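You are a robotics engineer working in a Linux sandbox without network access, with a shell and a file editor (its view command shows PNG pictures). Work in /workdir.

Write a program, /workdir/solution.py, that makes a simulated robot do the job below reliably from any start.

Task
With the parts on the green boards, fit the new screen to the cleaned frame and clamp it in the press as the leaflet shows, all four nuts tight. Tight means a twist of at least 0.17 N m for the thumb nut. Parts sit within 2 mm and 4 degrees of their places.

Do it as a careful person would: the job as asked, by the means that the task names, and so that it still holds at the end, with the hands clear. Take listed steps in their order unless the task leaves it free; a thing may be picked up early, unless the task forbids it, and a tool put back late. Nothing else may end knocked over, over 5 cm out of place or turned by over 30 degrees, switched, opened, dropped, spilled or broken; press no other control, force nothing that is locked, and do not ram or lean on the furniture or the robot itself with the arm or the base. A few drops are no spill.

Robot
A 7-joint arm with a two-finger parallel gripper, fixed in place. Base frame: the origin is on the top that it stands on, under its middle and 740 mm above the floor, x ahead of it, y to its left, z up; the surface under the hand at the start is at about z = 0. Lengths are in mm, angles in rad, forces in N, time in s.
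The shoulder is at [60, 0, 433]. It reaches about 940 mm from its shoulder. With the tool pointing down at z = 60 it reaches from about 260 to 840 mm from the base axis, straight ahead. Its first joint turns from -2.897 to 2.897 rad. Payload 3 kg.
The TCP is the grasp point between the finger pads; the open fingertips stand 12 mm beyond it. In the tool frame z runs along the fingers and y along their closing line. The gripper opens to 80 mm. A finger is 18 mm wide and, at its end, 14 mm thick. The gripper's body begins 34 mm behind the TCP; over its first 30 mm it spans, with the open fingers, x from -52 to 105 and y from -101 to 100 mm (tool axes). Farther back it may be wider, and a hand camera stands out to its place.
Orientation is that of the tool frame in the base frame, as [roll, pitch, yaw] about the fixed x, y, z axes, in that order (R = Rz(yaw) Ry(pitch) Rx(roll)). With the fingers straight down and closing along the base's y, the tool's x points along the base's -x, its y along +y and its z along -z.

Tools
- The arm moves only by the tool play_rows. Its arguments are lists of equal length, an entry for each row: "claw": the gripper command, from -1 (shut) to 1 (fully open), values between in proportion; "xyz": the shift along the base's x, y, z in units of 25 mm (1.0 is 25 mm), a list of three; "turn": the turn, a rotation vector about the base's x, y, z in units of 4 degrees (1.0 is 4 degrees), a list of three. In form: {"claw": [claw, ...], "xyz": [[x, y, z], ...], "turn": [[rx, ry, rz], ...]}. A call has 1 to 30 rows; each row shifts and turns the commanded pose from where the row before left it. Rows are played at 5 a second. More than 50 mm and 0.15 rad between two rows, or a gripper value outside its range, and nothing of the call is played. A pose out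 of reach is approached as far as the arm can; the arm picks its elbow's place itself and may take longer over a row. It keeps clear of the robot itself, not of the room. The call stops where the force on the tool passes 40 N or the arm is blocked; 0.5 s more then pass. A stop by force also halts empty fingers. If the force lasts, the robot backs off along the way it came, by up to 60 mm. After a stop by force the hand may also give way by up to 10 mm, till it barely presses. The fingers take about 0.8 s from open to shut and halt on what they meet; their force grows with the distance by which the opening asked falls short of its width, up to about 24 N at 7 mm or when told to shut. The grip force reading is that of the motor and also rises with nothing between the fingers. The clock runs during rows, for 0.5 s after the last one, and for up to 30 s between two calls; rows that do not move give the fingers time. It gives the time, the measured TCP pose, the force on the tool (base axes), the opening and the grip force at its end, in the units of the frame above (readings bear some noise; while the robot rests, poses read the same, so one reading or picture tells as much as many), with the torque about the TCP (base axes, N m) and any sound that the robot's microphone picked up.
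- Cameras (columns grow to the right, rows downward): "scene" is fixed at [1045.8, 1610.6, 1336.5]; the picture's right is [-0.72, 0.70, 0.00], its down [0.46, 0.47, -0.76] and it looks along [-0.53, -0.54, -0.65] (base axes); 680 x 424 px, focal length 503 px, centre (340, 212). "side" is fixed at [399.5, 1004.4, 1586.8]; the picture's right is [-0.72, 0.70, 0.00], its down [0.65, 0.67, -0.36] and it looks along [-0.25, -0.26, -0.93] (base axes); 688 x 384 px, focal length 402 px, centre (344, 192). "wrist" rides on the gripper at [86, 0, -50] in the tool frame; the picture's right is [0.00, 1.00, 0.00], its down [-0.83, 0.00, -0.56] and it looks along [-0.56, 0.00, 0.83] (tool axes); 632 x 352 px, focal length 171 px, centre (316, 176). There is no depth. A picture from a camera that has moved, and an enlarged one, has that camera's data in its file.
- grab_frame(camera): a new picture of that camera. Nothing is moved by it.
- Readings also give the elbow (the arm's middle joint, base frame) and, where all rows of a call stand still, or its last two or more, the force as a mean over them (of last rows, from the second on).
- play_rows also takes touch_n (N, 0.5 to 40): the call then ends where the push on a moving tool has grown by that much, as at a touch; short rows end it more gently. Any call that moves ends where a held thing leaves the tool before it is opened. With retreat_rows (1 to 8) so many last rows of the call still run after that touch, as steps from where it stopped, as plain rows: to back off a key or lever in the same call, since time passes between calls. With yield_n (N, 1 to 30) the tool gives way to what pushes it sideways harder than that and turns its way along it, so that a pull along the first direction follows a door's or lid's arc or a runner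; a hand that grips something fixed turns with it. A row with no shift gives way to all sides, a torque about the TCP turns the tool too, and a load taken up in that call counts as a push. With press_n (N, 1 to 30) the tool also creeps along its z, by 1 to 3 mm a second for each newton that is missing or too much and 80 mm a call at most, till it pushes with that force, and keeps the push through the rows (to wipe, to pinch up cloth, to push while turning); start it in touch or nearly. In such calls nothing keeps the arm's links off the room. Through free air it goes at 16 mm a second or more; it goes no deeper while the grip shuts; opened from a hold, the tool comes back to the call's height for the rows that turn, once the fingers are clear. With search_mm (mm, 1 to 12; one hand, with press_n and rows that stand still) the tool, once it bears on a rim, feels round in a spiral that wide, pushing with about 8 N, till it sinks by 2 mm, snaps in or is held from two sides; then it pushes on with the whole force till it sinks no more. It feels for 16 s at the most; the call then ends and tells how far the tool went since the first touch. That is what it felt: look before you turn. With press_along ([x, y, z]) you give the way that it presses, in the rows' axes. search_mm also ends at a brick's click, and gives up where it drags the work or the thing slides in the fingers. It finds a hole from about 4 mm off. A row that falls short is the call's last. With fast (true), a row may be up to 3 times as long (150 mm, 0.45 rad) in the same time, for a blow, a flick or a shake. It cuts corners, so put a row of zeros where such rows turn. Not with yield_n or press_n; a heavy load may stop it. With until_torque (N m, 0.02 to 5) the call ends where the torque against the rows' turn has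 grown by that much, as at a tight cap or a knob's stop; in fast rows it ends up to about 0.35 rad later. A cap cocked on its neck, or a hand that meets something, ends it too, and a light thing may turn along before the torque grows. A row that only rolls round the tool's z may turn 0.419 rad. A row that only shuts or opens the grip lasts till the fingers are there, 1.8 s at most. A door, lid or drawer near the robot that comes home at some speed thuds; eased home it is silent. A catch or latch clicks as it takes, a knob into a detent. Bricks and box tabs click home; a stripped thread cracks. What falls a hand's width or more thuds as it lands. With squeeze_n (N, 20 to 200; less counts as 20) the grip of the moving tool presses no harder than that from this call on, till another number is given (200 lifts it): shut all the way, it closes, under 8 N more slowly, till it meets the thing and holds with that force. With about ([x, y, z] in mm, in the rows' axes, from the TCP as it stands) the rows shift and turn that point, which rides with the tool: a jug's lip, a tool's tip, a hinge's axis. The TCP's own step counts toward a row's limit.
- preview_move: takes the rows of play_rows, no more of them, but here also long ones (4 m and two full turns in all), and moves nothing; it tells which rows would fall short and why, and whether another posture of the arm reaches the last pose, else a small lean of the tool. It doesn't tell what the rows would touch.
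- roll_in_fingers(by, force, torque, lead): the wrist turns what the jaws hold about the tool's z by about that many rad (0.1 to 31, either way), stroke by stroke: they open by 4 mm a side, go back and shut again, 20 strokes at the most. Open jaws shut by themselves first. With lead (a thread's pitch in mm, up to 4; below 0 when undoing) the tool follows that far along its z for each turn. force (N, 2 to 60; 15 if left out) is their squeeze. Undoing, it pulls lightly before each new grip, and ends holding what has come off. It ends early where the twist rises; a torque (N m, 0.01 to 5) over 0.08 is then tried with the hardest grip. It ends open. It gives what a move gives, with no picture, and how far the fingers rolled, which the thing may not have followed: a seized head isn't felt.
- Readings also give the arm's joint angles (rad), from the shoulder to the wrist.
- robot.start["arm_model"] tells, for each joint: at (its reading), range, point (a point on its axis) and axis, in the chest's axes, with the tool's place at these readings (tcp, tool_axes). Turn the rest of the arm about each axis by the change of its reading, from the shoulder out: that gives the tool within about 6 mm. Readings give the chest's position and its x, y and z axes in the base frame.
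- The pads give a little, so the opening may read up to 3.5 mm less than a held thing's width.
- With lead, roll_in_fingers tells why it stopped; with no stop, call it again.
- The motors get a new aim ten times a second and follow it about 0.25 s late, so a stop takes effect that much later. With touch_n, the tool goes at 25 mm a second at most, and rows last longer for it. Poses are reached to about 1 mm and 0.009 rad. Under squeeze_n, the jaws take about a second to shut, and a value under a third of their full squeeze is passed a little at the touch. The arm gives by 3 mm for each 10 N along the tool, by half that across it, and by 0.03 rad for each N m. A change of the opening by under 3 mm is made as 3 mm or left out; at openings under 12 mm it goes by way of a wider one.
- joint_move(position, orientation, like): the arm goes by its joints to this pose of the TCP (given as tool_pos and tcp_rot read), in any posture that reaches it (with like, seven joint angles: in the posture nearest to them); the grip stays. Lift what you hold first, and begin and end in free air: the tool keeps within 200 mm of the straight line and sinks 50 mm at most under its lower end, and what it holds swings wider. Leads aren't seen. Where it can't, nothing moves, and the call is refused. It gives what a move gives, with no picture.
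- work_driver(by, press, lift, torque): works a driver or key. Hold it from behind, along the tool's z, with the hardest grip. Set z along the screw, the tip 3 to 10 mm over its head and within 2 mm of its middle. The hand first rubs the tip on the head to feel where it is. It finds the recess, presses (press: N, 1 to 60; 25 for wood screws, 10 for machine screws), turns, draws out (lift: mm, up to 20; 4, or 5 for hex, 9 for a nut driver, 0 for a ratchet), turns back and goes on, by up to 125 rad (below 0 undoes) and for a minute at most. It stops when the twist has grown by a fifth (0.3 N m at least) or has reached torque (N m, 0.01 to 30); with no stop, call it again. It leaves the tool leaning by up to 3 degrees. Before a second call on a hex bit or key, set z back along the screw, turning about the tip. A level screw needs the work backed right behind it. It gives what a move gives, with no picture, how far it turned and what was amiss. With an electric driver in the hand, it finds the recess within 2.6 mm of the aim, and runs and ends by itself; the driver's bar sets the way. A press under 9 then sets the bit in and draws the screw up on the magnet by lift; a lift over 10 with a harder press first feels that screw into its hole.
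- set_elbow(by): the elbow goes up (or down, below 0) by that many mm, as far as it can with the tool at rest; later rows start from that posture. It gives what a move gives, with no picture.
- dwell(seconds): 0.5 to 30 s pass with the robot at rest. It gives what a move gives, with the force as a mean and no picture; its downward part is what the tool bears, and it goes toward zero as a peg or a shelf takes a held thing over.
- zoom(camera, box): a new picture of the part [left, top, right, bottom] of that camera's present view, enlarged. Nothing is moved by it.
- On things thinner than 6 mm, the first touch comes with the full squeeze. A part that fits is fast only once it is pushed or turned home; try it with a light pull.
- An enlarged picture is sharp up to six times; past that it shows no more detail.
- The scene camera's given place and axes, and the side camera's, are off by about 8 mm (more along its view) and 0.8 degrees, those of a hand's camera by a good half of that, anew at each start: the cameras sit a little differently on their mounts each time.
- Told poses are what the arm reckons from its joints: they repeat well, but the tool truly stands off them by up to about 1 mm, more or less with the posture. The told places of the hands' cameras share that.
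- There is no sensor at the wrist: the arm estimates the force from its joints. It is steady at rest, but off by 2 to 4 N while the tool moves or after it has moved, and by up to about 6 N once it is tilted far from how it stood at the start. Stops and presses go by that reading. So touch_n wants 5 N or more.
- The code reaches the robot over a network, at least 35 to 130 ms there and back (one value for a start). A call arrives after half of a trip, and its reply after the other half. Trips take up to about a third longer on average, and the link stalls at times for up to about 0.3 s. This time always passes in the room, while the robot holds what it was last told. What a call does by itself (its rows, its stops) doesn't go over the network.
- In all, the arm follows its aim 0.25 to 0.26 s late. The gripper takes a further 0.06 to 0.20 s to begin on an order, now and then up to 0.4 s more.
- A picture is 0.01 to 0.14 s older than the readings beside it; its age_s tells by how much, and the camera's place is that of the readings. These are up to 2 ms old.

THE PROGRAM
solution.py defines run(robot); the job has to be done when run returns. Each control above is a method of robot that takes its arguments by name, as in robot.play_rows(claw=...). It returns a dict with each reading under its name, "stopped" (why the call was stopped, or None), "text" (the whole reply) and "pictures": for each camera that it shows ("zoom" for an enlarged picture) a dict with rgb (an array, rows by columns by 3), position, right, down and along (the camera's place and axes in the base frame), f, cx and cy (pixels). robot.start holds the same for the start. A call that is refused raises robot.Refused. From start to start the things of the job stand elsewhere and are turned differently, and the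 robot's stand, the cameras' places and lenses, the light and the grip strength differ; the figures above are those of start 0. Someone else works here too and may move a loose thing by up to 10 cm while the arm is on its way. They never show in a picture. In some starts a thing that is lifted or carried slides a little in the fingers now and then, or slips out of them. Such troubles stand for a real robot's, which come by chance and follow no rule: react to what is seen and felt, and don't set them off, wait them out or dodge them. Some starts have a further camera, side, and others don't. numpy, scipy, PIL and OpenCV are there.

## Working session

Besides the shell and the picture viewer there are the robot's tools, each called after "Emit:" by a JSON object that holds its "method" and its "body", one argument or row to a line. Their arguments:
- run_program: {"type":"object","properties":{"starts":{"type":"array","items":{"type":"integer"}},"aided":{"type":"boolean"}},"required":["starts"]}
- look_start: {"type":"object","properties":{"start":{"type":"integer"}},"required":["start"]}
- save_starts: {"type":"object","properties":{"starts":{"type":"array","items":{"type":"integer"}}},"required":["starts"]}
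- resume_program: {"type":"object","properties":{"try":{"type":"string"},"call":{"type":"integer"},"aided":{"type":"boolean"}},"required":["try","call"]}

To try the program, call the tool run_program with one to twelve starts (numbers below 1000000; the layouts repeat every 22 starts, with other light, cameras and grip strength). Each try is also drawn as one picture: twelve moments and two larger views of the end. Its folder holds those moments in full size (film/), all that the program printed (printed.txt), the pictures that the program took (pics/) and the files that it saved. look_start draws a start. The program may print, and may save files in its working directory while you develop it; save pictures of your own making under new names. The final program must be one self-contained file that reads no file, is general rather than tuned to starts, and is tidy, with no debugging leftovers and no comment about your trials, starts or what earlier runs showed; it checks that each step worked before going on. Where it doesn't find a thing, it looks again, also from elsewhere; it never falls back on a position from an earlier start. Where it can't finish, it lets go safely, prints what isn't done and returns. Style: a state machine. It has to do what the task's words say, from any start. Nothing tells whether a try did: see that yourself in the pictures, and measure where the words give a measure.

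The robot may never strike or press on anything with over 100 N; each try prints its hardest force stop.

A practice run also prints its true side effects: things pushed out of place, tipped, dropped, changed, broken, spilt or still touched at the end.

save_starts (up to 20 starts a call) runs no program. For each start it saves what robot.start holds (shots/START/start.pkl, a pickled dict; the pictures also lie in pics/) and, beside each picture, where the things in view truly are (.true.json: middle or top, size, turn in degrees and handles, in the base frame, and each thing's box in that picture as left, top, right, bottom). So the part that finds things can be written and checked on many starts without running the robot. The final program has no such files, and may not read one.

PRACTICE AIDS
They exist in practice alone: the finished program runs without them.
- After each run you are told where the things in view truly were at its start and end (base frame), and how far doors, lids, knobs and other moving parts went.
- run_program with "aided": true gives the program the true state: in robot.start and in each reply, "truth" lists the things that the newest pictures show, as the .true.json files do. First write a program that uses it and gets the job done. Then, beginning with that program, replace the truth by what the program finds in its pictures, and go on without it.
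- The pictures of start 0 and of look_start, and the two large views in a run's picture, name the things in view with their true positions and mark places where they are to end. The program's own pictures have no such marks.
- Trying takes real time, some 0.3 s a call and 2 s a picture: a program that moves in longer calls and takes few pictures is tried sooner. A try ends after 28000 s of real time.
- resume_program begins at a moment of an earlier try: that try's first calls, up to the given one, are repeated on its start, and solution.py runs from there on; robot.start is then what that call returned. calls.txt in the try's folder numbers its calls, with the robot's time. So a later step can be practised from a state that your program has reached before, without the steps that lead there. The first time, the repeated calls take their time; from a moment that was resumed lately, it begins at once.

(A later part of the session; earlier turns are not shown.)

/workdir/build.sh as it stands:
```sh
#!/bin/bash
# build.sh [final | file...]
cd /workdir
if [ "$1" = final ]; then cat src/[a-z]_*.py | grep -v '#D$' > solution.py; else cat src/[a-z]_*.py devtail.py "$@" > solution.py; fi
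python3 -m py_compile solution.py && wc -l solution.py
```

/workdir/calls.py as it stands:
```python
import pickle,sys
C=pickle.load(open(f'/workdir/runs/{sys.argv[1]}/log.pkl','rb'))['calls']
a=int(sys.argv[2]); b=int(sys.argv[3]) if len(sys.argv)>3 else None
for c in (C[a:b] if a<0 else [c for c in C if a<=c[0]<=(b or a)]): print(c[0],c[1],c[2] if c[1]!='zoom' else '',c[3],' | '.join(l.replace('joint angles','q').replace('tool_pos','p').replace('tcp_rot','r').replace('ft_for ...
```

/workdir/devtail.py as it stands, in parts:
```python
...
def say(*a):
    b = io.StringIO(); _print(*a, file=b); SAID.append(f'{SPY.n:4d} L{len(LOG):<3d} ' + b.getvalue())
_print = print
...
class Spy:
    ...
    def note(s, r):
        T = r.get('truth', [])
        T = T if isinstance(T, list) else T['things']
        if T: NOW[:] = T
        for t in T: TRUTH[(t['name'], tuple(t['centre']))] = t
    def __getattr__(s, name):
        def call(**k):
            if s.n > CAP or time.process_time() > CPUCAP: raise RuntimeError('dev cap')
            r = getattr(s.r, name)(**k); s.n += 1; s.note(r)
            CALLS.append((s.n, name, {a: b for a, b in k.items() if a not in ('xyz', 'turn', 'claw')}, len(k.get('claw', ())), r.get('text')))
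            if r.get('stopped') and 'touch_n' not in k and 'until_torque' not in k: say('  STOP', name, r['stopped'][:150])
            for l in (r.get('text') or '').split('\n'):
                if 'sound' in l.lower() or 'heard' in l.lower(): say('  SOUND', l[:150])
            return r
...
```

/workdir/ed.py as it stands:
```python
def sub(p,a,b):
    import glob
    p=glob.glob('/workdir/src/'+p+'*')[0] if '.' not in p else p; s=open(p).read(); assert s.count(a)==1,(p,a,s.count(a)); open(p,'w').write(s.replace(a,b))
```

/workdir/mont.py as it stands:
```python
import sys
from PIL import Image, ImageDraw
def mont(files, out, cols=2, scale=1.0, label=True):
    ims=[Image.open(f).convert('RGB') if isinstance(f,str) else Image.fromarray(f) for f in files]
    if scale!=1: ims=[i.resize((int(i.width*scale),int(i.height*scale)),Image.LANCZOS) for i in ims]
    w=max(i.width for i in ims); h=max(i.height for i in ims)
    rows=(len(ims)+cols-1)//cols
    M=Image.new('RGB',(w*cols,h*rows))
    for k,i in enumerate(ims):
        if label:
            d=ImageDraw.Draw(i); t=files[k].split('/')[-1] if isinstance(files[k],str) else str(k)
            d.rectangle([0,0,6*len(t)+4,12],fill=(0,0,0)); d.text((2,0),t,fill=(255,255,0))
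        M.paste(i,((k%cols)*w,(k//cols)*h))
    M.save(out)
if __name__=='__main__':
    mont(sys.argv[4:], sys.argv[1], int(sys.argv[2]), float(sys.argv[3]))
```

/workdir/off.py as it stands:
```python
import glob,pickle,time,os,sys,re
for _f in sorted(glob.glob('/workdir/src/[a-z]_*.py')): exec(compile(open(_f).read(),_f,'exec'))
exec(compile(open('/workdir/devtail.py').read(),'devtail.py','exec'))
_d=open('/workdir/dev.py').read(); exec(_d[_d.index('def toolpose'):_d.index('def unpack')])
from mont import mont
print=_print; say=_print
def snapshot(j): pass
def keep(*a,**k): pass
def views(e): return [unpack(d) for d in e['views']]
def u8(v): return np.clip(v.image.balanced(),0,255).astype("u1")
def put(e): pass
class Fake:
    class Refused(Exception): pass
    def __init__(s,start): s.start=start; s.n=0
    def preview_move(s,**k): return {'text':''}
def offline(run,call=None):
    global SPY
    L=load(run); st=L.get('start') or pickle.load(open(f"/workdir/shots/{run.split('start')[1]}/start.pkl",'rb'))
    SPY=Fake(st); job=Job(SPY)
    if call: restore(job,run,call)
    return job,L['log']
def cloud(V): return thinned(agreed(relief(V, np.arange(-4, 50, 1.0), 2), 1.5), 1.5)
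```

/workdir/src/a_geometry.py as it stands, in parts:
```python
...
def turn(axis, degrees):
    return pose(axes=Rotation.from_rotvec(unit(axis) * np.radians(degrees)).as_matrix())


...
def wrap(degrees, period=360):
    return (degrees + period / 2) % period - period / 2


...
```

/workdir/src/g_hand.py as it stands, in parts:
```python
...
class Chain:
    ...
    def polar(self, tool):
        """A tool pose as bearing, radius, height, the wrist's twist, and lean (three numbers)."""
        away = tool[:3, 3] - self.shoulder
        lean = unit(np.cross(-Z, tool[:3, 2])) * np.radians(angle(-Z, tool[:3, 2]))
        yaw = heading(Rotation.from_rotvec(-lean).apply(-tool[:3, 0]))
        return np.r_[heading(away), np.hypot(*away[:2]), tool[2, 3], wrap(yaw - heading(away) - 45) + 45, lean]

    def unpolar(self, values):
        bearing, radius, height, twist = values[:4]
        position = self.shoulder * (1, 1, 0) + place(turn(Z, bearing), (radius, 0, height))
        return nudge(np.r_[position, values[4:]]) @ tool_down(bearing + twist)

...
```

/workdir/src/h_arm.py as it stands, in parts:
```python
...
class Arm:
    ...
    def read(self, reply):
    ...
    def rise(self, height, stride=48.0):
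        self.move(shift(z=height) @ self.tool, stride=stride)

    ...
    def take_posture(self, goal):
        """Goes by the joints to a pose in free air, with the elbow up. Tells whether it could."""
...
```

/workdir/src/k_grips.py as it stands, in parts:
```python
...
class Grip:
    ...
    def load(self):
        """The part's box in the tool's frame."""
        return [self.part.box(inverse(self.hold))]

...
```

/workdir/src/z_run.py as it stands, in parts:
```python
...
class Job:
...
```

```bash
cd /workdir; cp -r src old/src_032; ./S 032_start26 270 360; python3 calls.py 032_start26 338 346 | cut -c1-420
```

```text
 270 L19    at [ 0.4 -0.4 -0.2] [-1.5 -0.1  0.8]
 271 L19    shut 10.7 [ 0.4 -0.3 -0.1] [-1.5 -0.1  1.1]
 276 L19    hand [-0.0 -0.0 -0.1 -0.0  1.3  0.0] share 0.61 T[0.3,1.4,0.4] t0 y0
 276 L20    sight [ 1.3 -0.2  0.2] 0.50
 285 L20    above [-0.0  0.3  5.6  0.2 -0.1  0.2] least 2.7
 287 L20    down False [ 0.2 -0.4  2.8 -0.2 -0.2  0.0] [-2.1 -0.2  3.4]
 297 L20    thumb [-43.9   0.0] 0.21
 306 L20  check fingerprint reader [ 1.2  0.3  0.1  0.0 -0.0  0.0] belief 0.60 T[0.6,3.3,0.8] t0 y0
 306 L21  STEP 4 earpiece 
 306 L21  leads earpiece [0.45, 0.29, 0.21, 0.18, 0.18, 0.18, 0.17]
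 311 L21    unwound [ 0.4 -0.1 -0.1  2.7 -0.0  0.5  0.0]
 315 L21    unwound [ 0.6 -0.1 -0.0  2.7 -0.0  0.5  0.3]
 318 L21  examine earpiece [259.3  55.4  12.5] -> [257.6  56.5  16.0] tilt 0 belief 0.67 T[,0.4,,0.5,-1.0] t0 y0
 318 L22  plan earpiece cost 6.2 w 7 gap 4 [ 0.0  2.2 13.3] lean 8 8
 320 L22    unwound [-0.0 -0.1  0.0  2.7  0.0  0.5 -0.3]
 325 L22    pre [ 0.2 -0.8 -0.0] belief 0.64 T[,0.1,,1.3,-1.0] t0 y0
 330 L23    gauge -1.18 lean 8 T[,0.4,,0.5,-1.0] t0 y0
 333 L23    pre [-0.8  0.5 -0.1] belief 0.74 T[1.1,0.1,0.2] t0 y0
 337 L24    at [ 0.5  0.4 -0.3] [-1.7  0.3  0.7]
 338 L24    shut 5.7 [ 0.5  0.4 -0.3] [-1.7  0.3  0.7]
 341 L24  >> Trouble: a move fell short
 341 L24    in state insert
 344 L24  >> Trouble: a move fell short
 344 L24    in state set_aside
 348 L24  >> Trouble: a move fell short
 348 L24    in state set_aside
 352 L24  >> Trouble: a move fell short
 352 L24    in state set_aside
 354 L24  >> Trouble: a move fell short
 354 L24    in state put_aside
 356 L24  >> Trouble: a move fell short
 356 L24    in state put_aside
 357 L24  >> Trouble: a move fell short
 357 L24    in state put_aside
 359 L24  >> Trouble: a move fell short
 359 L24    in state put_aside
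338 play_rows {} 1 t: 581.5 | p: [255.4, 57.8, 28.3] | r: [-3.138, 0.136, -0.789] | F: [-1.7, 0.3, 0.7] | mean force: [-1.7, 0.27, 0.71] | opening: 5.7 | finger_force: 40.7 | q: [-0.585, 0.773, 0.319, 2.669, -2.328, 0.218, -0.342]
339 play_rows {} 3 t: 582.6 | p: [255.5, 58.9, 53.3] | r: [-3.136, 0.136, -0.789] | F: [-1.4, 0.4, 1.3] | opening: 5.7 | finger_force: 40.9 | q: [-0.557, 0.668, 0.312, 2.723, -2.271, 0.161, -0.365]
340 play_rows {} 4 t: 584.5 | p: [255.6, 58.1, 130.3] | r: [-3.136, 0.14, -0.785] | F: [-1.7, -0.5, 1.2] | opening: 5.7 | finger_force: 41.5 | q: [0.117, 0.309, -0.293, 2.883, -1.97, -0.188, -0.557]
341 play_rows {} 11 t: 587.9 | p: [519.7, 163.5, 81.6] | r: [-3.136, -0.005, -0.793] | F: [-2.5, 0.8, 0.1] | opening: 5.7 | finger_force: 41.0 | q: [0.473, 0.899, -0.199, 1.689, -2.857, -0.574, 0.901] | out of reach, approached as far as the arm can: row 9 (row 9: joint 5, 6 at its end (1 is at the shoulder); short by 30.0 mm and 0.017 rad)
342 play_rows {} 3 t: 589.2 | p: [518.1, 163.2, 101.2] | r: [-3.119, -0.007, -0.792] | F: [-2.2, 0.3, 0.3] | opening: 5.7 | finger_force: 41.6 | q: [0.473, 0.84, -0.204, 1.738, -2.85, -0.571, 0.885]
343 play_rows {} 2 t: 591.1 | p: [518.1, 163.1, 101.0] | r: [-3.119, -0.007, -0.792] | F: [-2.3, 0.3, 0.5] | opening: 5.7 | finger_force: 40.7 | q: [0.473, 0.84, -0.204, 1.738, -2.852, -0.571, 0.885] | out of reach, approached as far as the arm can: row 1 (row 1: joint 5, 6 at its end (1 is at the shoulder); short by 16.0 mm and 0.017 rad)
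344 play_rows {} 21 t: 593.2 | p: [521.6, 174.2, 96.5] | r: [-3.115, -0.011, -1.05] | F: [-2.0, -0.1, -0.6] | opening: 5.7 | finger_force: 40.6 | q: [0.501, 0.864, -0.209, 1.703, -2.859, -0.574, 1.18] | out of reach, approached as far as the arm can: row 4 (row 4: joint 5, 6 at its end (1 is at the shoulder); short by 8.0 mm and 0.14 rad)
345 play_rows {} 3 t: 594.5 | p: [519.0, 173.7, 114.7] | r: [-3.103, -0.017, -1.056] | F: [-2.8, 0.6, 0.2] | opening: 5.7 | finger_force: 40.9 | q: [0.52, 0.81, -0.229, 1.747, -2.857, -0.574, 1.183]
346 play_rows {} 1 t: 595.3 | p: [519.1, 173.6, 115.6] | r: [-3.103, -0.017, -1.056] | F: [-2.4, 0.5, 0.7] | opening: 5.7 | finger_force: 40.9 | q: [0.522, 0.808, -0.229, 1.747, -2.857, -0.576, 1.183] | out of reach, approached as far as the arm can: row 1 (row 1: joint 5, 6 at its end (1 is at the shoulder); short by 6.0 mm and 0.035 rad)
```

```bash
cd /workdir && grep -n -i "refus" runs/032_start26/calls.txt | head -5 | cut -c1-600; sed -n 340,348p runs/032_start26/calls.txt | cut -c1-300; echo; head -12 runs/032_start32/calls.txt | cut -c1-400; echo; head -12 runs/032_start29/calls.txt | cut -c1-300; grep -i -c refus runs/032*/calls.txt
```

```text
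340 584.5 s play_rows
341 587.9 s play_rows
342 589.2 s play_rows
343 591.1 s play_rows
344 593.2 s play_rows
345 594.5 s play_rows
346 595.3 s play_rows
347 596.9 s play_rows
348 598.3 s play_rows

1 0.2 s zoom
2 1.6 s play_rows
3 2.4 s zoom
4 3.3 s play_rows
5 4.0 s zoom
6 4.9 s play_rows
7 5.6 s zoom
8 6.4 s play_rows
9 7.2 s zoom
10 8.0 s play_rows
11 8.8 s zoom
12 9.6 s play_rows

1 0.1 s zoom
2 1.4 s play_rows
3 3.5 s joint_move
4 3.6 s zoom
5 5.0 s zoom
6 5.2 s zoom
7 5.4 s zoom
8 6.4 s joint_move
9 6.5 s zoom
10 8.0 s zoom
11 8.2 s zoom
12 8.5 s zoom
runs/032_start22/calls.txt:0
runs/032_start23/calls.txt:0
runs/032_start26/calls.txt:0
runs/032_start28/calls.txt:0
runs/032_start29/calls.txt:0
runs/032_start30/calls.txt:0
runs/032_start31/calls.txt:0
runs/032_start32/calls.txt:0
runs/032_start33/calls.txt:0
runs/032_start38/calls.txt:0
runs/032_start39/calls.txt:0
runs/032_start40/calls.txt:0
```

```bash
cd /workdir && ./S 032_start31 1130 1208; python3 calls.py 032_start31 1196 1206 | cut -c1-520; echo; ./S 032_start39 825 850;  python3 calls.py 032_start39 836 848 | cut -c1-420
```

```text
1133 L93    above [ 0.2 -0.1 10.9  0.0  0.2 -0.0] least 7.0
1134 L93    down True [-0.5  0.1  6.3  0.0  0.2 -0.0] [ 2.5 -0.9 -0.1]
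1135 L93    roll [464.3 176.4  57.6] 38.0 ['fingers rolled: 17.628', 'strokes: 7']
1136 L93    roll [464.5 177.0  54.8] 37.8 ['fingers rolled: 15.708', 'strokes: 6']
1137 L93    STOP roll_in_fingers the twist at the wrist rose to the torque asked for
1137 L93    roll [464.6 176.5  53.7] 35.9 ['fingers rolled: 4.904', 'strokes: 4', 'stopped: the twist at the wrist rose to the torque asked for']
1146 L93  check thumb nut [ 0.2 -0.3  0.7 -0.0  0.0  1.2] belief 0.43 T[,1.1,-0.3,-0.7] t0 y0
1146 L94  STEP 16 thumb nut 
1146 L94  leads thumb nut [1.34, 0.39, 0.39, 0.38, 0.37, 0.35, 0.32]
1153 L94  examine thumb nut [664.9 139.1   8.2] -> [664.6 138.0   7.5] tilt 0 belief 0.46 T[0.4,0.0,0.5] t0 y0
1160 L95  examine thumb nut [664.6 138.0   7.5] -> [664.5 137.8   8.1] tilt 0 belief 0.47 T[,0.5,,0.2,-0.1] t0 y0
1160 L96  plan thumb nut cost 0.1 w 24.5 gap 4 [-0.0  0.0 10.5] lean 0 0
1165 L96    pre [-0.2  0.6 -0.1] belief 0.41 T[,0.6,-0.4,-0.1] t0 y0
1167 L97    at [-0.2 -0.1 -0.1] [ 0.1  1.4 -1.2]
1168 L97    shut 23.3 [-0.2 -0.1 -0.2] [ 0.2  1.5 -1.1]
1173 L97    slide [-0.2  0.0 -0.3 -0.1 -0.9 -0.0] [40 44 21]
1173 L97    hand [ 0.1 -0.0  0.2 -0.0 -0.5  0.0] share 0.49 T[-0.3,-0.4,-0.3] t1 y0
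1180 L98    above [-0.1  0.2 10.8  0.2  0.3  0.1] least 7.0
1181 L98    down True [ 0.1 -0.2  6.1 -0.0 -0.2 -0.3] [-2.1 -2.2 -0.7]
1182 L98    roll [595.3 191.2  58.1] 36.8 ['fingers rolled: 17.802', 'strokes: 7']
1183 L98    roll [596.1 192.7  55.5] 35.7 ['fingers rolled: 15.708', 'strokes: 6']
1184 L98    STOP roll_in_fingers the twist at the wrist rose to the torque asked for
1184 L98    roll [595.4 191.9  54.2] 36.1 ['fingers rolled: 4.346', 'strokes: 4', 'stopped: the twist at the wrist rose to the torque asked for']
1193 L98  check thumb nut [-0.3 -0.0 -0.4 -0.8 -0.5  0.3] belief 0.37 T[,0.1,-0.1,-0.7] t0 y0
1193 L99  STEP 17 thumb nut 
1198 L99    at [ 0.2 -0.1  0.0] [-0.1  0.5 -0.8]
1199 L99    roll [537.1 249.3  53.9] 37.2 ['fingers rolled: 2.845', 'strokes: 8']
1200 L99    STOP roll_in_fingers the arm has no room for the strokes
1200 L99    roll [536.9 249.1  53.6] 23.1 ['fingers rolled: 0.035', 'strokes: 5', 'stopped: the arm has no room for the strokes']
1201 L99    STOP roll_in_fingers the arm has no room for the strokes
1201 L99    roll [536.7 248.9  53.5] 22.9 ['fingers rolled: 0.035', 'strokes: 5', 'stopped: the arm has no room for the strokes']
1202 L99    STOP roll_in_fingers the arm has no room for the strokes
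1202 L99    roll [536.4 248.7  53.1] 22.9 ['fingers rolled: 0.035', 'strokes: 5', 'stopped: the arm has no room for the strokes']
1203 L99    STOP roll_in_fingers the arm has no room for the strokes
1203 L99    roll [536.4 248.5  52.9] 22.9 ['fingers rolled: 0.035', 'strokes: 5', 'stopped: the arm has no room for the strokes']
1204 L99  >> Trouble: a move fell short
1204 L99    in state screw_down
1205 L99  >> Trouble: a move fell short
1205 L99    in state back_off
1206 L99  >> Trouble: a move fell short
1206 L99    in state back_off
1207 L99  >> Trouble: a move fell short
1207 L99    in state back_off
1208 L99  >> Trouble: a move fell short
1208 L99    in state back_off
1196 play_rows {} 1 t: 2447.4 | p: [537.6, 250.6, 79.7] | r: [3.136, -0.002, -2.353] | F: [0.3, -0.8, -0.3] | opening: 32.1 | finger_force: 0.1 | q: [0.335, 0.675, 0.117, 2.171, -0.227, 0.311, -0.145]
1197 play_rows {} 1 t: 2448.2 | p: [538.1, 250.5, 65.4] | r: [-3.138, 0.003, -2.364] | F: [0.5, 0.2, -0.8] | opening: 32.1 | finger_force: 0.1 | q: [0.356, 0.712, 0.096, 2.155, -0.234, 0.278, -0.126]
1198 play_rows {'touch_n': 7.0} 8 t: 2450.3 | p: [537.6, 250.0, 54.2] | r: [-3.14, 0.002, -2.353] | F: [-0.1, 0.5, -0.8] | opening: 32.1 | finger_force: 0.0 | q: [0.36, 0.742, 0.091, 2.143, -0.241, 0.264, -0.129]
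1199 roll_in_fingers {'by': 31, 'force': 15, 'torque': 0.28, 'lead': 1.0} 0 t: 2512.2 | p: [537.1, 249.3, 53.9] | r: [-3.14, 0.0, 0.7] | F: [-1.4, 0.1, -1.1] | mean force: [-1.48, 0.19, -1.08] | opening: 37.2 | finger_force: 0.1 | q: [1.464, 1.145, -0.899, 2.03, 1.407, 0.81, 2.093] | fingers rolled: 2.845 | strokes: 8
1200 roll_in_fingers {'by': 31, 'force': 15, 'torque': 0.28, 'lead': 1.0} 0 t: 2543.6 | p: [536.9, 249.1, 53.6] | r: [-3.138, -0.004, 0.693] | F: [-0.5, 0.5, -0.3] | opening: 23.1 | finger_force: 17.8 | q: [1.475, 1.157, -0.909, 2.03, 1.422, 0.82, 2.094] | fingers rolled: 0.035 | strokes: 5 | stopped: the arm has no room for the strokes
1201 roll_in_fingers {'by': 31, 'force': 15, 'torque': 0.28, 'lead': 1.0} 0 t: 2571.1 | p: [536.7, 248.9, 53.5] | r: [-3.136, -0.007, 0.684] | F: [-1.7, 0.4, 0.2] | opening: 22.9 | finger_force: 19.2 | q: [1.487, 1.173, -0.923, 2.032, 1.445, 0.836, 2.094] | fingers rolled: 0.035 | strokes: 5 | stopped: the arm has no room for the strokes
1202 roll_in_fingers {'by': 31, 'force': 15, 'torque': 0.28, 'lead': 1.0} 0 t: 2599.7 | p: [536.4, 248.7, 53.1] | r: [-3.137, -0.009, 0.679] | F: [-2.1, 1.0, -0.4] | opening: 22.9 | finger_force: 19.8 | q: [1.511, 1.204, -0.949, 2.032, 1.478, 0.867, 2.093] | fingers rolled: 0.035 | strokes: 5 | stopped: the arm has no room for the strokes
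1203 roll_in_fingers {'by': 31, 'force': 15, 'torque': 0.28, 'lead': 1.0} 0 t: 2627.1 | p: [536.4, 248.5, 52.9] | r: [-3.136, -0.01, 0.675] | F: [-2.4, 1.0, 0.0] | opening: 22.9 | finger_force: 19.5 | q: [1.524, 1.22, -0.962, 2.032, 1.496, 0.883, 2.093] | fingers rolled: 0.035 | strokes: 5 | stopped: the arm has no room for the strokes
1204 play_rows {} 2 t: 2628.5 | p: [536.4, 248.5, 52.8] | r: [-3.136, -0.01, 0.675] | F: [-1.1, 0.5, -1.1] | opening: 23.1 | finger_force: 1.2 | q: [1.527, 1.222, -0.965, 2.032, 1.499, 0.887, 2.093] | out of reach, approached as far as the arm can: row 1 (row 1: joint 7 at its end (1 is at the shoulder); short by 8.0 mm and 0.0 rad)
1205 play_rows {} 2 t: 2629.2 | p: [536.4, 248.5, 52.8] | r: [-3.136, -0.01, 0.675] | F: [-1.3, 0.5, -1.0] | opening: 23.1 | finger_force: 1.0 | q: [1.527, 1.222, -0.965, 2.032, 1.499, 0.887, 2.093] | out of reach, approached as far as the arm can: row 1 (row 1: joint 7 at its end (1 is at the shoulder); short by 10.0 mm and 0.0 rad)
1206 play_rows {} 2 t: 2630.0 | p: [536.4, 248.5, 52.8] | r: [-3.136, -0.01, 0.675] | F: [-1.2, 0.6, -1.1] | opening: 23.1 | finger_force: 1.9 | q: [1.527, 1.223, -0.965, 2.032, 1.499, 0.887, 2.093] | out of reach, approached as far as the arm can: row 1 (row 1: joint 7 at its end (1 is at the shoulder); short by 10.0 mm and 0.0 rad)

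 827 L71  check thumb nut [ 0.1  0.3  0.2 -0.2 -0.1  0.3] belief 0.42 T[,0.1,,0.5,-0.5] t0 y0
 827 L72  STEP 15 thumb nut 
 827 L72  leads thumb nut [1.33, 0.94, 0.38, 0.37, 0.36, 0.36, 0.34]
 834 L72  examine thumb nut [126.5 296.4   7.0] -> [125.1 296.4   8.2] tilt 0 belief 0.54 T[,0.9,,0.6,-0.2] t0 y0
 834 L73  plan thumb nut cost 0.8 w 24.5 gap 4 [ 0.0  0.0 10.5] lean 0 0
 839 L73    pre [ 0.4  0.6 -0.1] belief 0.38 T[,0.4,,0.0,-0.2] t0 y0
 842 L74    at [ 0.2 -0.0  0.2] [-1.2  0.9  0.0]
 843 L74    shut 23.0 [-0.2  0.3  0.2] [ 0.0  0.7 -0.2]
 846 L74  >> Trouble: a move fell short
 846 L74    in state insert
 850 L74  >> Trouble: a move fell short
 850 L74    in state set_aside
836 play_rows {} 22 t: 1662.4 | p: [126.3, 296.0, 82.3] | r: [3.138, -0.005, 1.04] | F: [-1.8, 0.5, -1.0] | opening: 36.0 | finger_force: 0.1 | q: [1.332, 0.52, -0.229, 2.588, -1.915, -0.117, -1.134]
837 play_rows {} 1 t: 1663.2 | p: [126.2, 295.9, 82.1] | r: [3.133, 0.002, 1.042] | F: [-1.2, 0.1, -2.1] | mean force: [-0.95, 0.2, -1.53] | opening: 33.0 | finger_force: 0.1 | q: [1.4, 0.529, -0.29, 2.59, -1.878, -0.143, -1.155]
838 play_rows {} 2 t: 1664.3 | p: [125.2, 296.5, 43.6] | r: [3.138, -0.005, 1.033] | F: [0.5, 0.8, -0.9] | opening: 33.0 | finger_force: 0.1 | q: [1.058, 0.646, 0.038, 2.506, -2.08, 0.03, -1.007]
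839 zoom  0 
840 play_rows {} 1 t: 1665.3 | p: [124.9, 296.8, 30.0] | r: [-3.138, 0.002, 1.033] | F: [-0.8, 1.7, -0.5] | opening: 33.0 | finger_force: 0.0 | q: [1.016, 0.696, 0.073, 2.473, -2.117, 0.051, -0.984]
841 play_rows {'touch_n': 7.0} 8 t: 1667.5 | p: [125.0, 296.9, 19.6] | r: [-3.138, 0.0, 1.042] | F: [-1.7, 1.4, -0.4] | opening: 33.0 | finger_force: 0.0 | q: [0.99, 0.735, 0.098, 2.45, -2.15, 0.073, -0.97]
842 play_rows {} 1 t: 1668.3 | p: [125.2, 296.6, 18.5] | r: [-3.138, 0.0, 1.042] | F: [-1.2, 0.9, 0.0] | opening: 33.0 | finger_force: 0.1 | q: [0.986, 0.738, 0.099, 2.449, -2.152, 0.075, -0.969]
843 play_rows {} 1 t: 1669.5 | p: [125.3, 296.1, 18.5] | r: [3.138, -0.005, 1.042] | F: [0.0, 0.7, -0.2] | mean force: [-0.27, 0.77, -0.15] | opening: 23.0 | finger_force: 44.0 | q: [0.984, 0.735, 0.106, 2.454, -2.157, 0.089, -0.962]
844 play_rows {} 3 t: 1670.8 | p: [125.3, 296.3, 43.6] | r: [3.14, -0.005, 1.042] | F: [0.5, 0.1, -1.8] | opening: 22.4 | finger_force: 43.4 | q: [1.049, 0.644, 0.044, 2.508, -2.079, 0.033, -1.023]
845 play_rows {} 4 t: 1672.4 | p: [124.6, 296.0, 130.2] | r: [3.14, 0.0, 1.04] | F: [0.7, -0.7, -1.6] | opening: 22.4 | finger_force: 43.9 | q: [1.911, 0.508, -0.766, 2.59, -2.018, -0.38, -0.923]
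846 play_rows {} 28 t: 1677.8 | p: [211.2, 410.2, 98.2] | r: [-3.14, 0.007, -1.644] | F: [-0.9, 2.1, -2.6] | opening: 22.4 | finger_force: 44.4 | q: [1.646, 0.824, -0.602, 2.012, -2.269, -0.572, 2.072] | out of reach, approached as far as the arm can: row 21 (row 21: joint 6, 7 at its end (1 is at the shoulder); short by 9.0 mm and 0.14 rad)
847 play_rows {} 3 t: 1679.0 | p: [210.5, 408.5, 111.6] | r: [3.141, 0.016, -1.644] | F: [-1.3, -0.6, -1.8] | opening: 22.4 | finger_force: 43.8 | q: [1.66, 0.787, -0.62, 2.037, -2.279, -0.579, 2.07] | out of reach, approached as far as the arm can: row 3 (row 3: joint 6, 7 at its end (1 is at the shoulder); short by 8.0 mm and 0.017 rad)
848 play_rows {} 1 t: 1679.9 | p: [210.9, 408.6, 116.2] | r: [-3.133, 0.019, -1.644] | F: [-1.9, 0.3, -0.7] | opening: 22.4 | finger_force: 44.3 | q: [1.674, 0.777, -0.632, 2.044, -2.286, -0.579, 2.079]
```

```bash
cd /workdir && for s in 22 23 28 29 40 31; do echo == $s; grep -E "roll \[|STEP 1[3-7]" runs/032_start$s/said.txt | sed -E "s/'fingers rolled: //; s/stopped: the twist at the wrist rose to the torque asked for/TQ/; s/'//g" | cut -c1-100; done | awk '/==/{print;next} /STEP/{printf "\n%s %s: ", $3,$4; next} {gsub(/.*roll /,""); printf "%s | ", $0}' | cut -c1-260; python3 calls.py 032_start31 1086 1092 | cut -c1-400
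```

```text
== 22

STEP 13: [608.4 250.6  58.0] 38.4 [17.628, strokes: 7] | [609.0 249.5  55.5] 38.4 [15.708, strokes: 6] | [608.7 249.6  55.0] 38.4 [5.236, strokes: 4, TQ] | 
STEP 14: [593.9 118.8  58.5] 36.8 [17.279, strokes: 7] | [593.5 118.0  55.5] 35.6 [15.708, strokes: 6] | [592.8 118.3  54.0] 36.0 [5.253, strokes: 4, TQ] | 
STEP 15: [535.4 176.2  58.9] 38.0 [17.453, strokes: 7] | [535.9 176.4  56.4] 37.6 [15.708, strokes: 6] | [535.6 175.9  55.1] 36.0 [5.358, strokes: 4, TQ] | 
STEP 16: [667.3 192.1  59.9] 37.6 [17.104, strokes: 6] | [666.9 191.5  56.0] 35.6 [18.85, strokes: 7] | [667.5 191.4  55.9] 36.0 [2.618, strokes: 3, TQ] | 
STEP 17: [609.1 249.7  54.6] 36.8 [3.979, strokes: 5, TQ] | 
STEP 17: [593.9 117.7  55.6] 36.8 [12.392, strokes: 9] | [593.4 117.9  55.4] 37.6 [3.194, strokes: 4, TQ] | 
STEP 17: [534.9 175.3  54.4] 36.8 [4.782, strokes: 6, TQ] | 
STEP 17: [666.1 192.2  54.9] 36.8 [0.855, strokes: 2, TQ] | == 23

STEP 13: [644.2 356.1  57.6] 38.3 [17.628, strokes: 7] | [643.9 355.5  55.0] 38.3 [15.708, strokes: 6] | [643.6 355.8  53.7] 38.6 [4.782, strokes: 5, TQ] | 
STEP 14: [628.2 224.3  57.0] 38.0 [20.595, strokes: 7] | [628.0 224.3  54.0] 35.6 [15.708, strokes: 6] | [628.4 224.7  53.2] 35.6 [1.763, strokes: 4, TQ] | 
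STEP 15: [571.1 284.0  56.4] 38.3 [18.85, strokes: 7] | [570.4 282.3  52.7] 38.0 [15.708, strokes: 6] | [570.3 282.2  51.7] 38.3 [4.328, strokes: 4, TQ] | 
STEP 16: [701.9 298.0  57.3] 37.0 [17.977, strokes: 7] | [701.8 298.2  54.1] 35.6 [15.708, strokes: 6] | [702.1 298.4  54.0] 36.0 [4.52, strokes: 4, TQ] | 
STEP 17: [644.3 355.8  54.2] 38.3 [1.745, strokes: 3, TQ] | 
STEP 17: [628.4 224.8  55.3] 38.3 [13.683, strokes: 8] | [628.4 224.8  55.3] 38.3 [0.768, strokes: 2, TQ] | 
STEP 17: [570.6 282.4  54.4] 38.0 [1.1, strokes: 3, TQ] | 
STEP 17: [702.6 299.8  53.8] 38.3 [0.768, strokes: 2, TQ] | == 28

STEP 13: [609.0 320.9  58.5] 35.9 [stops so far: 3, the hardest at 40 N, 16.93, strokes: 6] | [609.3 320.9  56.0] 35.9 [stops so far: 3, the hardest at 40 N, 15.708, strokes: 6] | [609.3 320.6  55.4] 35.9 [stops so far: 3, the hardest at 40 N, 5.69, strokes: 4
STEP 14: [593.4 189.0  58.2] 35.9 [stops so far: 3, the hardest at 40 N, 17.279, strokes: 7] | [593.5 188.9  55.8] 35.9 [stops so far: 3, the hardest at 40 N, 15.708, strokes: 6] | [593.2 189.1  54.8] 35.9 [stops so far: 3, the hardest at 40 N, 5.236, strokes:
STEP 15: [535.4 246.9  58.2] 38.5 [stops so far: 3, the hardest at 40 N, 19.024, strokes: 7] | [535.7 247.5  56.5] 38.2 [stops so far: 3, the hardest at 40 N, 15.708, strokes: 6] | [535.6 247.0  55.8] 38.2 [stops so far: 3, the hardest at 40 N, 5.498, strokes:
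STEP 16: [667.1 262.9  59.2] 35.9 [stops so far: 3, the hardest at 40 N, 17.104, strokes: 6] | [667.0 262.6  56.9] 35.9 [stops so far: 3, the hardest at 40 N, 15.708, strokes: 6] | [667.6 262.3  56.2] 36.1 [stops so far: 3, the hardest at 40 N, 5.236, strokes:
STEP 17: [609.4 319.9  57.5] 37.4 [stops so far: 3, the hardest at 40 N, 19.53, strokes: 8,  | 
STEP 17: [593.4 188.8  54.8] 38.7 [stops so far: 3, the hardest at 40 N, 2.915, strokes: 5,  | 
STEP 17: [535.0 245.4  57.5] 37.4 [stops so far: 3, the hardest at 40 N, 15.376, strokes: 7] | [535.8 244.9  57.3] 36.9 [stops so far: 3, the hardest at 40 N, 15.708, strokes: 6] | [535.3 247.2  57.6] 35.9 [stops so far: 3, the hardest at 40 N, 4.032, strokes:
STEP 17: [667.5 262.4  54.1] 38.5 [stops so far: 3, the hardest at 40 N, 10.245, strokes: 6, | == 29

STEP 13: [573.0 355.4  56.9] 35.9 [19.722, strokes: 7] | [573.1 355.4  54.2] 35.9 [15.708, strokes: 6] | [573.2 355.6  54.0] 35.6 [2.618, strokes: 4, TQ] | 
STEP 14: [557.7 224.0  59.1] 38.5 [19.373, strokes: 7] | [557.8 224.0  57.6] 38.1 [15.708, strokes: 6] | [557.8 224.2  57.2] 37.6 [3.211, strokes: 4, TQ] | 
STEP 15: [499.6 281.5  58.7] 36.7 [17.453, strokes: 7] | [499.6 281.9  55.2] 35.9 [18.85, strokes: 7] | [499.7 282.1  54.6] 35.6 [1.763, strokes: 4, TQ] | 
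STEP 16: [631.3 298.1  57.1] 36.7 [19.199, strokes: 7] | [631.1 297.7  56.0] 35.6 [18.256, strokes: 9, TQ] | 
STEP 17: [572.8 355.4  55.2] 38.3 [10.245, strokes: 6, TQ] | 
STEP 17: [557.2 223.7  57.0] 36.7 [7.4, strokes: 6, TQ] | 
STEP 17: [499.0 282.1  54.6] 38.1 [9.756, strokes: 8] | [499.6 282.0  54.0] 38.3 [3.648, strokes: 4, TQ] | 
STEP 17: [631.2 297.9  53.6] 36.7 [0.192, strokes: 2, TQ] | == 40

STEP 13: [573.4 285.4  58.6] 35.7 [stops so far: 1, the hardest at 40 N, 19.373, strokes: 7] | [573.4 285.3  55.0] 35.7 [stops so far: 1, the hardest at 40 N, 15.708, strokes: 6] | [573.4 285.2  54.8] 36.0 [stops so far: 1, the hardest at 40 N, 2.601, strokes:
STEP 14: [557.9 153.6  59.0] 38.2 [stops so far: 1, the hardest at 40 N, 17.802, strokes: 7] | [558.0 153.6  57.8] 38.1 [stops so far: 1, the hardest at 40 N, 15.708, strokes: 6] | [558.2 153.4  57.6] 37.6 [stops so far: 1, the hardest at 40 N, 5.096, strokes:
STEP 15: [499.9 211.7  57.8] 35.7 [stops so far: 1, the hardest at 40 N, 17.453, strokes: 7] | [500.1 211.6  55.7] 35.7 [stops so far: 1, the hardest at 40 N, 15.708, strokes: 6] | [500.1 211.6  54.5] 35.9 [stops so far: 1, the hardest at 40 N, 5.044, strokes:
STEP 16: [631.5 227.1  58.5] 37.6 [stops so far: 1, the hardest at 40 N, 20.246, strokes: 7] | [631.4 227.3  56.0] 35.7 [stops so far: 1, the hardest at 40 N, 15.708, strokes: 6] | [631.7 227.3  55.5] 35.9 [stops so far: 1, the hardest at 40 N, 2.164, strokes:
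STEP 17: [573.2 284.9  55.1] 37.6 [stops so far: 1, the hardest at 40 N, 5.952, strokes: 7,  | 
STEP 17: [558.2 153.8  53.9] 37.0 [stops so far: 1, the hardest at 40 N, 3.595, strokes: 5,  | 
STEP 17: [499.8 211.6  54.1] 37.6 [stops so far: 1, the hardest at 40 N, 3.473, strokes: 3,  | 
STEP 17: [631.6 227.4  54.1] 36.8 [stops so far: 1, the hardest at 40 N, 3.316, strokes: 6,  | == 31

STEP 13: [537.7 249.8  56.8] 35.7 [18.85, strokes: 7] | [538.0 250.4  54.2] 35.7 [15.708, strokes: 6] | [537.5 250.0  53.3] 35.7 [3.211, strokes: 4, TQ] | 
STEP 14: [522.5 118.5  56.9] 37.8 [17.453, strokes: 7] | [522.5 118.6  52.9] 37.8 [15.708, strokes: 6] | [522.9 118.5  51.6] 36.1 [4.782, strokes: 4, TQ] | 
STEP 15: [464.3 176.4  57.6] 38.0 [17.628, strokes: 7] | [464.5 177.0  54.8] 37.8 [15.708, strokes: 6] | [464.6 176.5  53.7] 35.9 [4.904, strokes: 4, TQ] | 
STEP 16: [595.3 191.2  58.1] 36.8 [17.802, strokes: 7] | [596.1 192.7  55.5] 35.7 [15.708, strokes: 6] | [595.4 191.9  54.2] 36.1 [4.346, strokes: 4, TQ] | 
STEP 17: [537.1 249.3  53.9] 37.2 [2.845, strokes: 8] | [536.9 249.1  53.6] 23.1 [0.035, strokes: 5, stopped: the arm has no room for the s | [536.7 248.9  53.5] 22.9 [0.035, strokes: 5, stopped: the arm has no room for the s | [536.4 248.7  53.1] 22.9 [0.035,
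1086 play_rows {'touch_n': 6.0} 7 t: 1851.8 | p: [523.3, 117.9, 59.9] | r: [3.137, -0.009, 2.623] | F: [1.1, 1.2, -2.2] | opening: 23.5 | finger_force: 39.8 | q: [0.333, 0.646, -0.044, 2.353, 0.241, 0.148, 0.578] | stopped in row 7: the force on the tool changed by as much as was asked; the commanded pose now lies on the row's line, as far along as the tool got
1087 roll_in_fingers {'by': 31, 'force': 15, 'torque': 0.28, 'lead': 1.0} 0 t: 1914.2 | p: [522.5, 118.5, 56.9] | r: [3.135, -0.007, 0.864] | F: [1.8, -0.1, -1.3] | mean force: [1.78, 0.04, -1.25] | opening: 37.8 | finger_force: 0.0 | q: [0.71, 0.712, -0.312, 2.288, 0.913, 0.251, 1.854] | fingers rolled: 17.453 | strokes: 7
1088 roll_in_fingers {'by': 31, 'force': 15, 'torque': 0.28, 'lead': 1.0} 0 t: 1975.5 | p: [522.5, 118.6, 52.9] | r: [3.135, 0.002, 0.852] | F: [0.4, -1.3, 0.8] | mean force: [0.39, -1.16, 0.77] | opening: 37.8 | finger_force: 0.0 | q: [0.74, 0.733, -0.337, 2.276, 0.941, 0.269, 1.854] | fingers rolled: 15.708 | strokes: 6
1089 roll_in_fingers {'by': 31, 'force': 15, 'torque': 0.28, 'lead': 1.0} 0 t: 2010.1 | p: [522.9, 118.5, 51.6] | r: [-3.136, 0.011, 3.056] | F: [0.6, 1.2, -0.7] | mean force: [0.82, 1.1, -0.78] | opening: 36.1 | finger_force: 0.1 | q: [0.326, 0.672, -0.044, 2.351, 0.157, 0.113, 0.222] | fingers rolled: 4.782 | strokes: 4 | stopped: the twist at the wrist rose to the torque asked for
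1090 play_rows {} 2 t: 2011.1 | p: [521.6, 118.0, 66.0] | r: [-3.134, 0.008, 3.056] | F: [1.1, 0.6, -1.3] | opening: 36.1 | finger_force: 0.0 | q: [0.335, 0.627, -0.052, 2.374, 0.155, 0.136, 0.225]
1091 preview_move {} 15 every row is in reach
1092 play_rows {} 1 t: 2012.8 | p: [522.2, 119.2, 82.5] | r: [-3.136, 0.011, 3.058] | F: [1.6, 0.5, -1.2] | opening: 36.1 | finger_force: 0.2 | q: [0.346, 0.576, -0.063, 2.395, 0.15, 0.166, 0.23]
```

```bash
cd /workdir && cat > /tmp/t2.py <<'E'
exec(open('off.py').read())
fin={22:[(593,118,140),(609,250,-167),(535,176,34),(667,192,132)],28:[(593,189,-165),(609,320,103),(535,247,-132),(667,262,147)],29:[(500,282,34),(573,356,-146),(631,298,14),(558,224,-76)],
31:[(596,192,-43),(538,250,151),(523,118,-114),(465,176,124)],40:[(631,227,161),(558,154,145),(573,285,-44),(500,212,-73)],23:[(629,224,80),(644,356,37),(571,282,89),(702,298,-92)]}
for s,F in fin.items():
    L=load(f'032_start{s}',('check thumb nut',))['log']; C=[e for e in L if e['tag']=='check thumb nut']
    for e in C:
        p=e['seat'][:3,3]; row=[]
        for e2 in C:
            for t in e2['truth']:
                if t['name']=='thumb nut' and np.linalg.norm(np.array(t['centre'])-p)<4: row.append((t['yaw'],t['centre'][2]))
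        f=min(F,key=lambda f:np.hypot(f[0]-p[0],f[1]-p[1]))
        print(s,row,'final',f[2], 'diff',wrap(f[2]-row[0][0]) if row else None)
print(C[0]['truth'][0])
E
python3 /tmp/t2.py
```

```text
22 [(-163.0, 43.0), (-163.0, 43.0), (-163.0, 43.0), (-163.0, 43.0)] final -167 diff -4.0
22 [(146.0, 43.0), (146.0, 43.0), (146.0, 43.0)] final 140 diff -6.0
22 [(40.0, 43.0), (40.0, 43.0)] final 34 diff -6.0
22 [(132.0, 43.0)] final 132 diff 0.0
28 [(107.0, 43.0), (107.0, 43.0), (107.0, 43.0), (107.0, 43.0)] final 103 diff -4.0
28 [(-164.0, 43.0), (-164.0, 43.0), (-164.0, 43.0)] final -165 diff -1.0
28 [(-124.0, 43.0), (-124.0, 43.0)] final -132 diff -8.0
28 [(149.0, 43.0)] final 147 diff -2.0
29 [(-143.0, 43.0), (-143.0, 43.0), (-143.0, 43.0), (-143.0, 43.0)] final -146 diff -3.0
29 [(-72.0, 43.0), (-72.0, 43.0), (-72.0, 43.0)] final -76 diff -4.0
29 [(38.0, 43.0), (38.0, 43.0)] final 34 diff -4.0
29 [(14.0, 43.0)] final 14 diff 0.0
31 [(148.0, 43.0), (148.0, 43.0), (148.0, 43.0), (148.0, 43.0)] final 151 diff 3.0
31 [(-114.0, 43.0), (-114.0, 43.0), (-114.0, 43.0)] final -114 diff 0.0
31 [(124.0, 43.0), (124.0, 43.0)] final 124 diff 0.0
31 [(-43.0, 43.0)] final -43 diff 0.0
40 [(-33.0, 43.0), (-33.0, 43.0), (-33.0, 43.0), (-33.0, 43.0)] final -44 diff -11.0
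40 [(147.0, 43.0), (147.0, 43.0), (147.0, 43.0)] final 145 diff -2.0
40 [] final -73 diff None
40 [(161.0, 43.0)] final 161 diff 0.0
23 [(38.0, 43.0), (38.0, 43.0), (38.0, 43.0), (38.0, 43.0)] final 37 diff -1.0
23 [(82.0, 43.0), (83.0, 43.0), (83.0, 43.0)] final 80 diff -2.0
23 [(95.0, 43.0)] final 89 diff -6.0
23 [(-92.0, 43.0)] final -92 diff 0.0
{'name': 'cleaned phone frame', 'centre': [637.0, 290.0, 16.0], 'size': [136.0, 60.0, 8.0], 'yaw': -135.0, 'tilt': 0, 'foot_top_z': [12.0, 20.0]}
```

```bash
cd /workdir && python3 - <<'E'
from ed import sub
sub('devtail.py', '''            r = getattr(s.r, name)(**k); s.n += 1; s.note(r)
''', '''            try: r = getattr(s.r, name)(**k)
            except s.Refused as x: s.n += 1; say('  REFUSED', name, str(x)[:300], k if name == 'joint_move' else ''); raise
            s.n += 1; s.note(r)
''')
E
cat > exp.py <<'E'
def run(robot):
    global SPY
    SPY = Spy(robot); job = Job(SPY); arm = job.arm
    _print(arm.tool[:3,3], arm.joints, robot.start['arm_model']['range'])
    arm.rise(max(400 - arm.tool[2, 3], 0))
    first = arm.chain.polar(arm.tool)[0]
    goal = arm.chain.unpolar(np.r_[first, 450, 430, 0, 0, 0, 0]) @ turn(Y, 12)
    _print(arm.take_posture(goal), arm.joints)
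    _print(''.join(SAID))
E
./build.sh exp.py; ./S 032_start29 0 90 | head -20; ./S 032_start33 500 530; ./S 032_start38 440 480
```

```text
2447 solution.py
  27 L0   >> Trouble: the press isn't to be seen
  27 L0     in state map_bench
  54 L0   >> Trouble: the press isn't to be seen
  54 L0     in state map_bench
 508 L37    thumb [57.9  0.0] 0.24
 518 L37  check selfie camera [ 0.3 -0.1  0.2 -0.0  0.0  0.2] belief 0.20 T[,1.0,-0.5,-0.8] t0 y0
 518 L38  >> Trouble: the selfie camera isn't seated
 518 L38    in state check
 525 L38  examine selfie camera [607.0 260.5  16.8] -> [608.0 260.1  16.0] tilt 0 belief 0.53 T[-0.0,-0.1,-0.0] t0 y0
 525 L39  >> Trouble: there is no way to take hold of the selfie camera
 525 L39    in state plan_aside
 444 L35    hand [-0.3  0.0 -0.4  0.0 -0.2  0.0] share 0.46 T[,1.5,-0.2,,1.3] t1 y0
 444 L36    sight [ 1.4  0.2 -0.0] 0.76
 449 L36    above [ 0.0 -0.3  5.2  0.3  0.2 -0.1] least 3.1
 450 L36    down False [ 0.1  0.5  2.3 -0.1  0.2  0.3] [1.3 2.0 0.3]
 459 L36    thumb [57.9 -0.0] -0.05
 468 L36  check selfie camera [-0.6 -0.1  0.6 -0.0  0.0  0.4] belief 0.16 T[,1.8,,1.5,-0.7] t0 y1
 468 L37  >> Trouble: the selfie camera isn't seated
 468 L37    in state check
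 475 L37  examine selfie camera [294.2 562.5  16.7] -> [295.0 564.0  16.5] tilt 0 belief 0.52 T[,1.0,-0.0,-0.5] t0 y0
 475 L38  >> Trouble: there is no way to take hold of the selfie camera
 475 L38    in state plan_aside
```

Emit:
{"method": "run_program", "body": {
  "starts": [32],
  "aided": true
}}

```text
start 32: the program ran to its end; ended at 1 s after 2 calls; force stops 0; side effects: none; picture: runs/033_start32/film.png
truly, at the start (base frame, mm): cleaned phone frame middle [177.0, 783.0, 17.0], turned -90.0 degrees; replacement screen middle [256.0, 782.0, 15.0], turned -90.0 degrees; pressure pad middle [332.0, 375.0, 17.0], turned 0.0 degrees; press plate middle [303.0, 713.0, 29.0], turned 88.0 degrees; end stop middle [484.0, 299.0, 9.0], turned 60.0 degrees; end stop middle [43.0, 381.0, 9.0], turned -176.0 degrees; stop sleeve middle [13.0, 533.0, 8.0], turned -124.0 degrees; stop sleeve middle [157.0, 495.0, 8.0], turned 160.0 degrees; stop sleeve middle [91.0, 447.0, 8.0], turned -132.0 degrees; thumb nut middle [375.0, 315.0, 13.0], turned 106.0 degrees; thumb nut middle [383.0, 604.0, 8.0], turned 53.0 degrees; thumb nut middle [278.0, 312.0, 13.0], turned 74.0 degrees; thumb nut middle [276.0, 260.0, 13.0], turned 149.0 degrees
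truly, at the end (base frame, mm): cleaned phone frame middle [177.0, 783.0, 17.0], turned -90.0 degrees; replacement screen middle [256.0, 782.0, 15.0], turned -90.0 degrees; pressure pad middle [332.0, 375.0, 17.0], turned 0.0 degrees; press plate middle [303.0, 713.0, 29.0], turned 88.0 degrees; end stop middle [484.0, 299.0, 9.0], turned 60.0 degrees; end stop middle [43.0, 381.0, 9.0], turned -176.0 degrees; stop sleeve middle [13.0, 533.0, 8.0], turned -124.0 degrees; thumb nut middle [375.0, 315.0, 13.0], turned 106.0 degrees; thumb nut middle [383.0, 604.0, 8.0], turned 53.0 degrees; thumb nut middle [278.0, 312.0, 13.0], turned 74.0 degrees; thumb nut middle [276.0, 260.0, 13.0], turned 149.0 degrees
[-87.3 324.4 317.3] [ 0.9 -0.9  1.2  2.7  0.9  1.1  1.3] [[-2.86234, 2.86234], [-1.72788, 1.72788], [-2.86234, 2.86234], [0.10472, 3.03687], [-2.86234, 2.86234], [-0.57596, 3.12414], [-3.64774, 2.07694]]
False [ 0.9 -1.0  1.0  2.6  0.8  1.3  1.3]
   2 L0     REFUSED joint_move it found no way there; nothing moved {'position': [-126.8500190797089, 409.2826533855063, 430.0], 'orientation': [3.141592653589793, -0.2094395102393194, -1.1421206101101538], 'like': [1.9996226122399292, -0.16616084494257774, 4.28695327198781e-05, 2.226807288730059, -3.280133789207256e-05, 1.2901636870023747, -8.825335898763284e-05]}
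```

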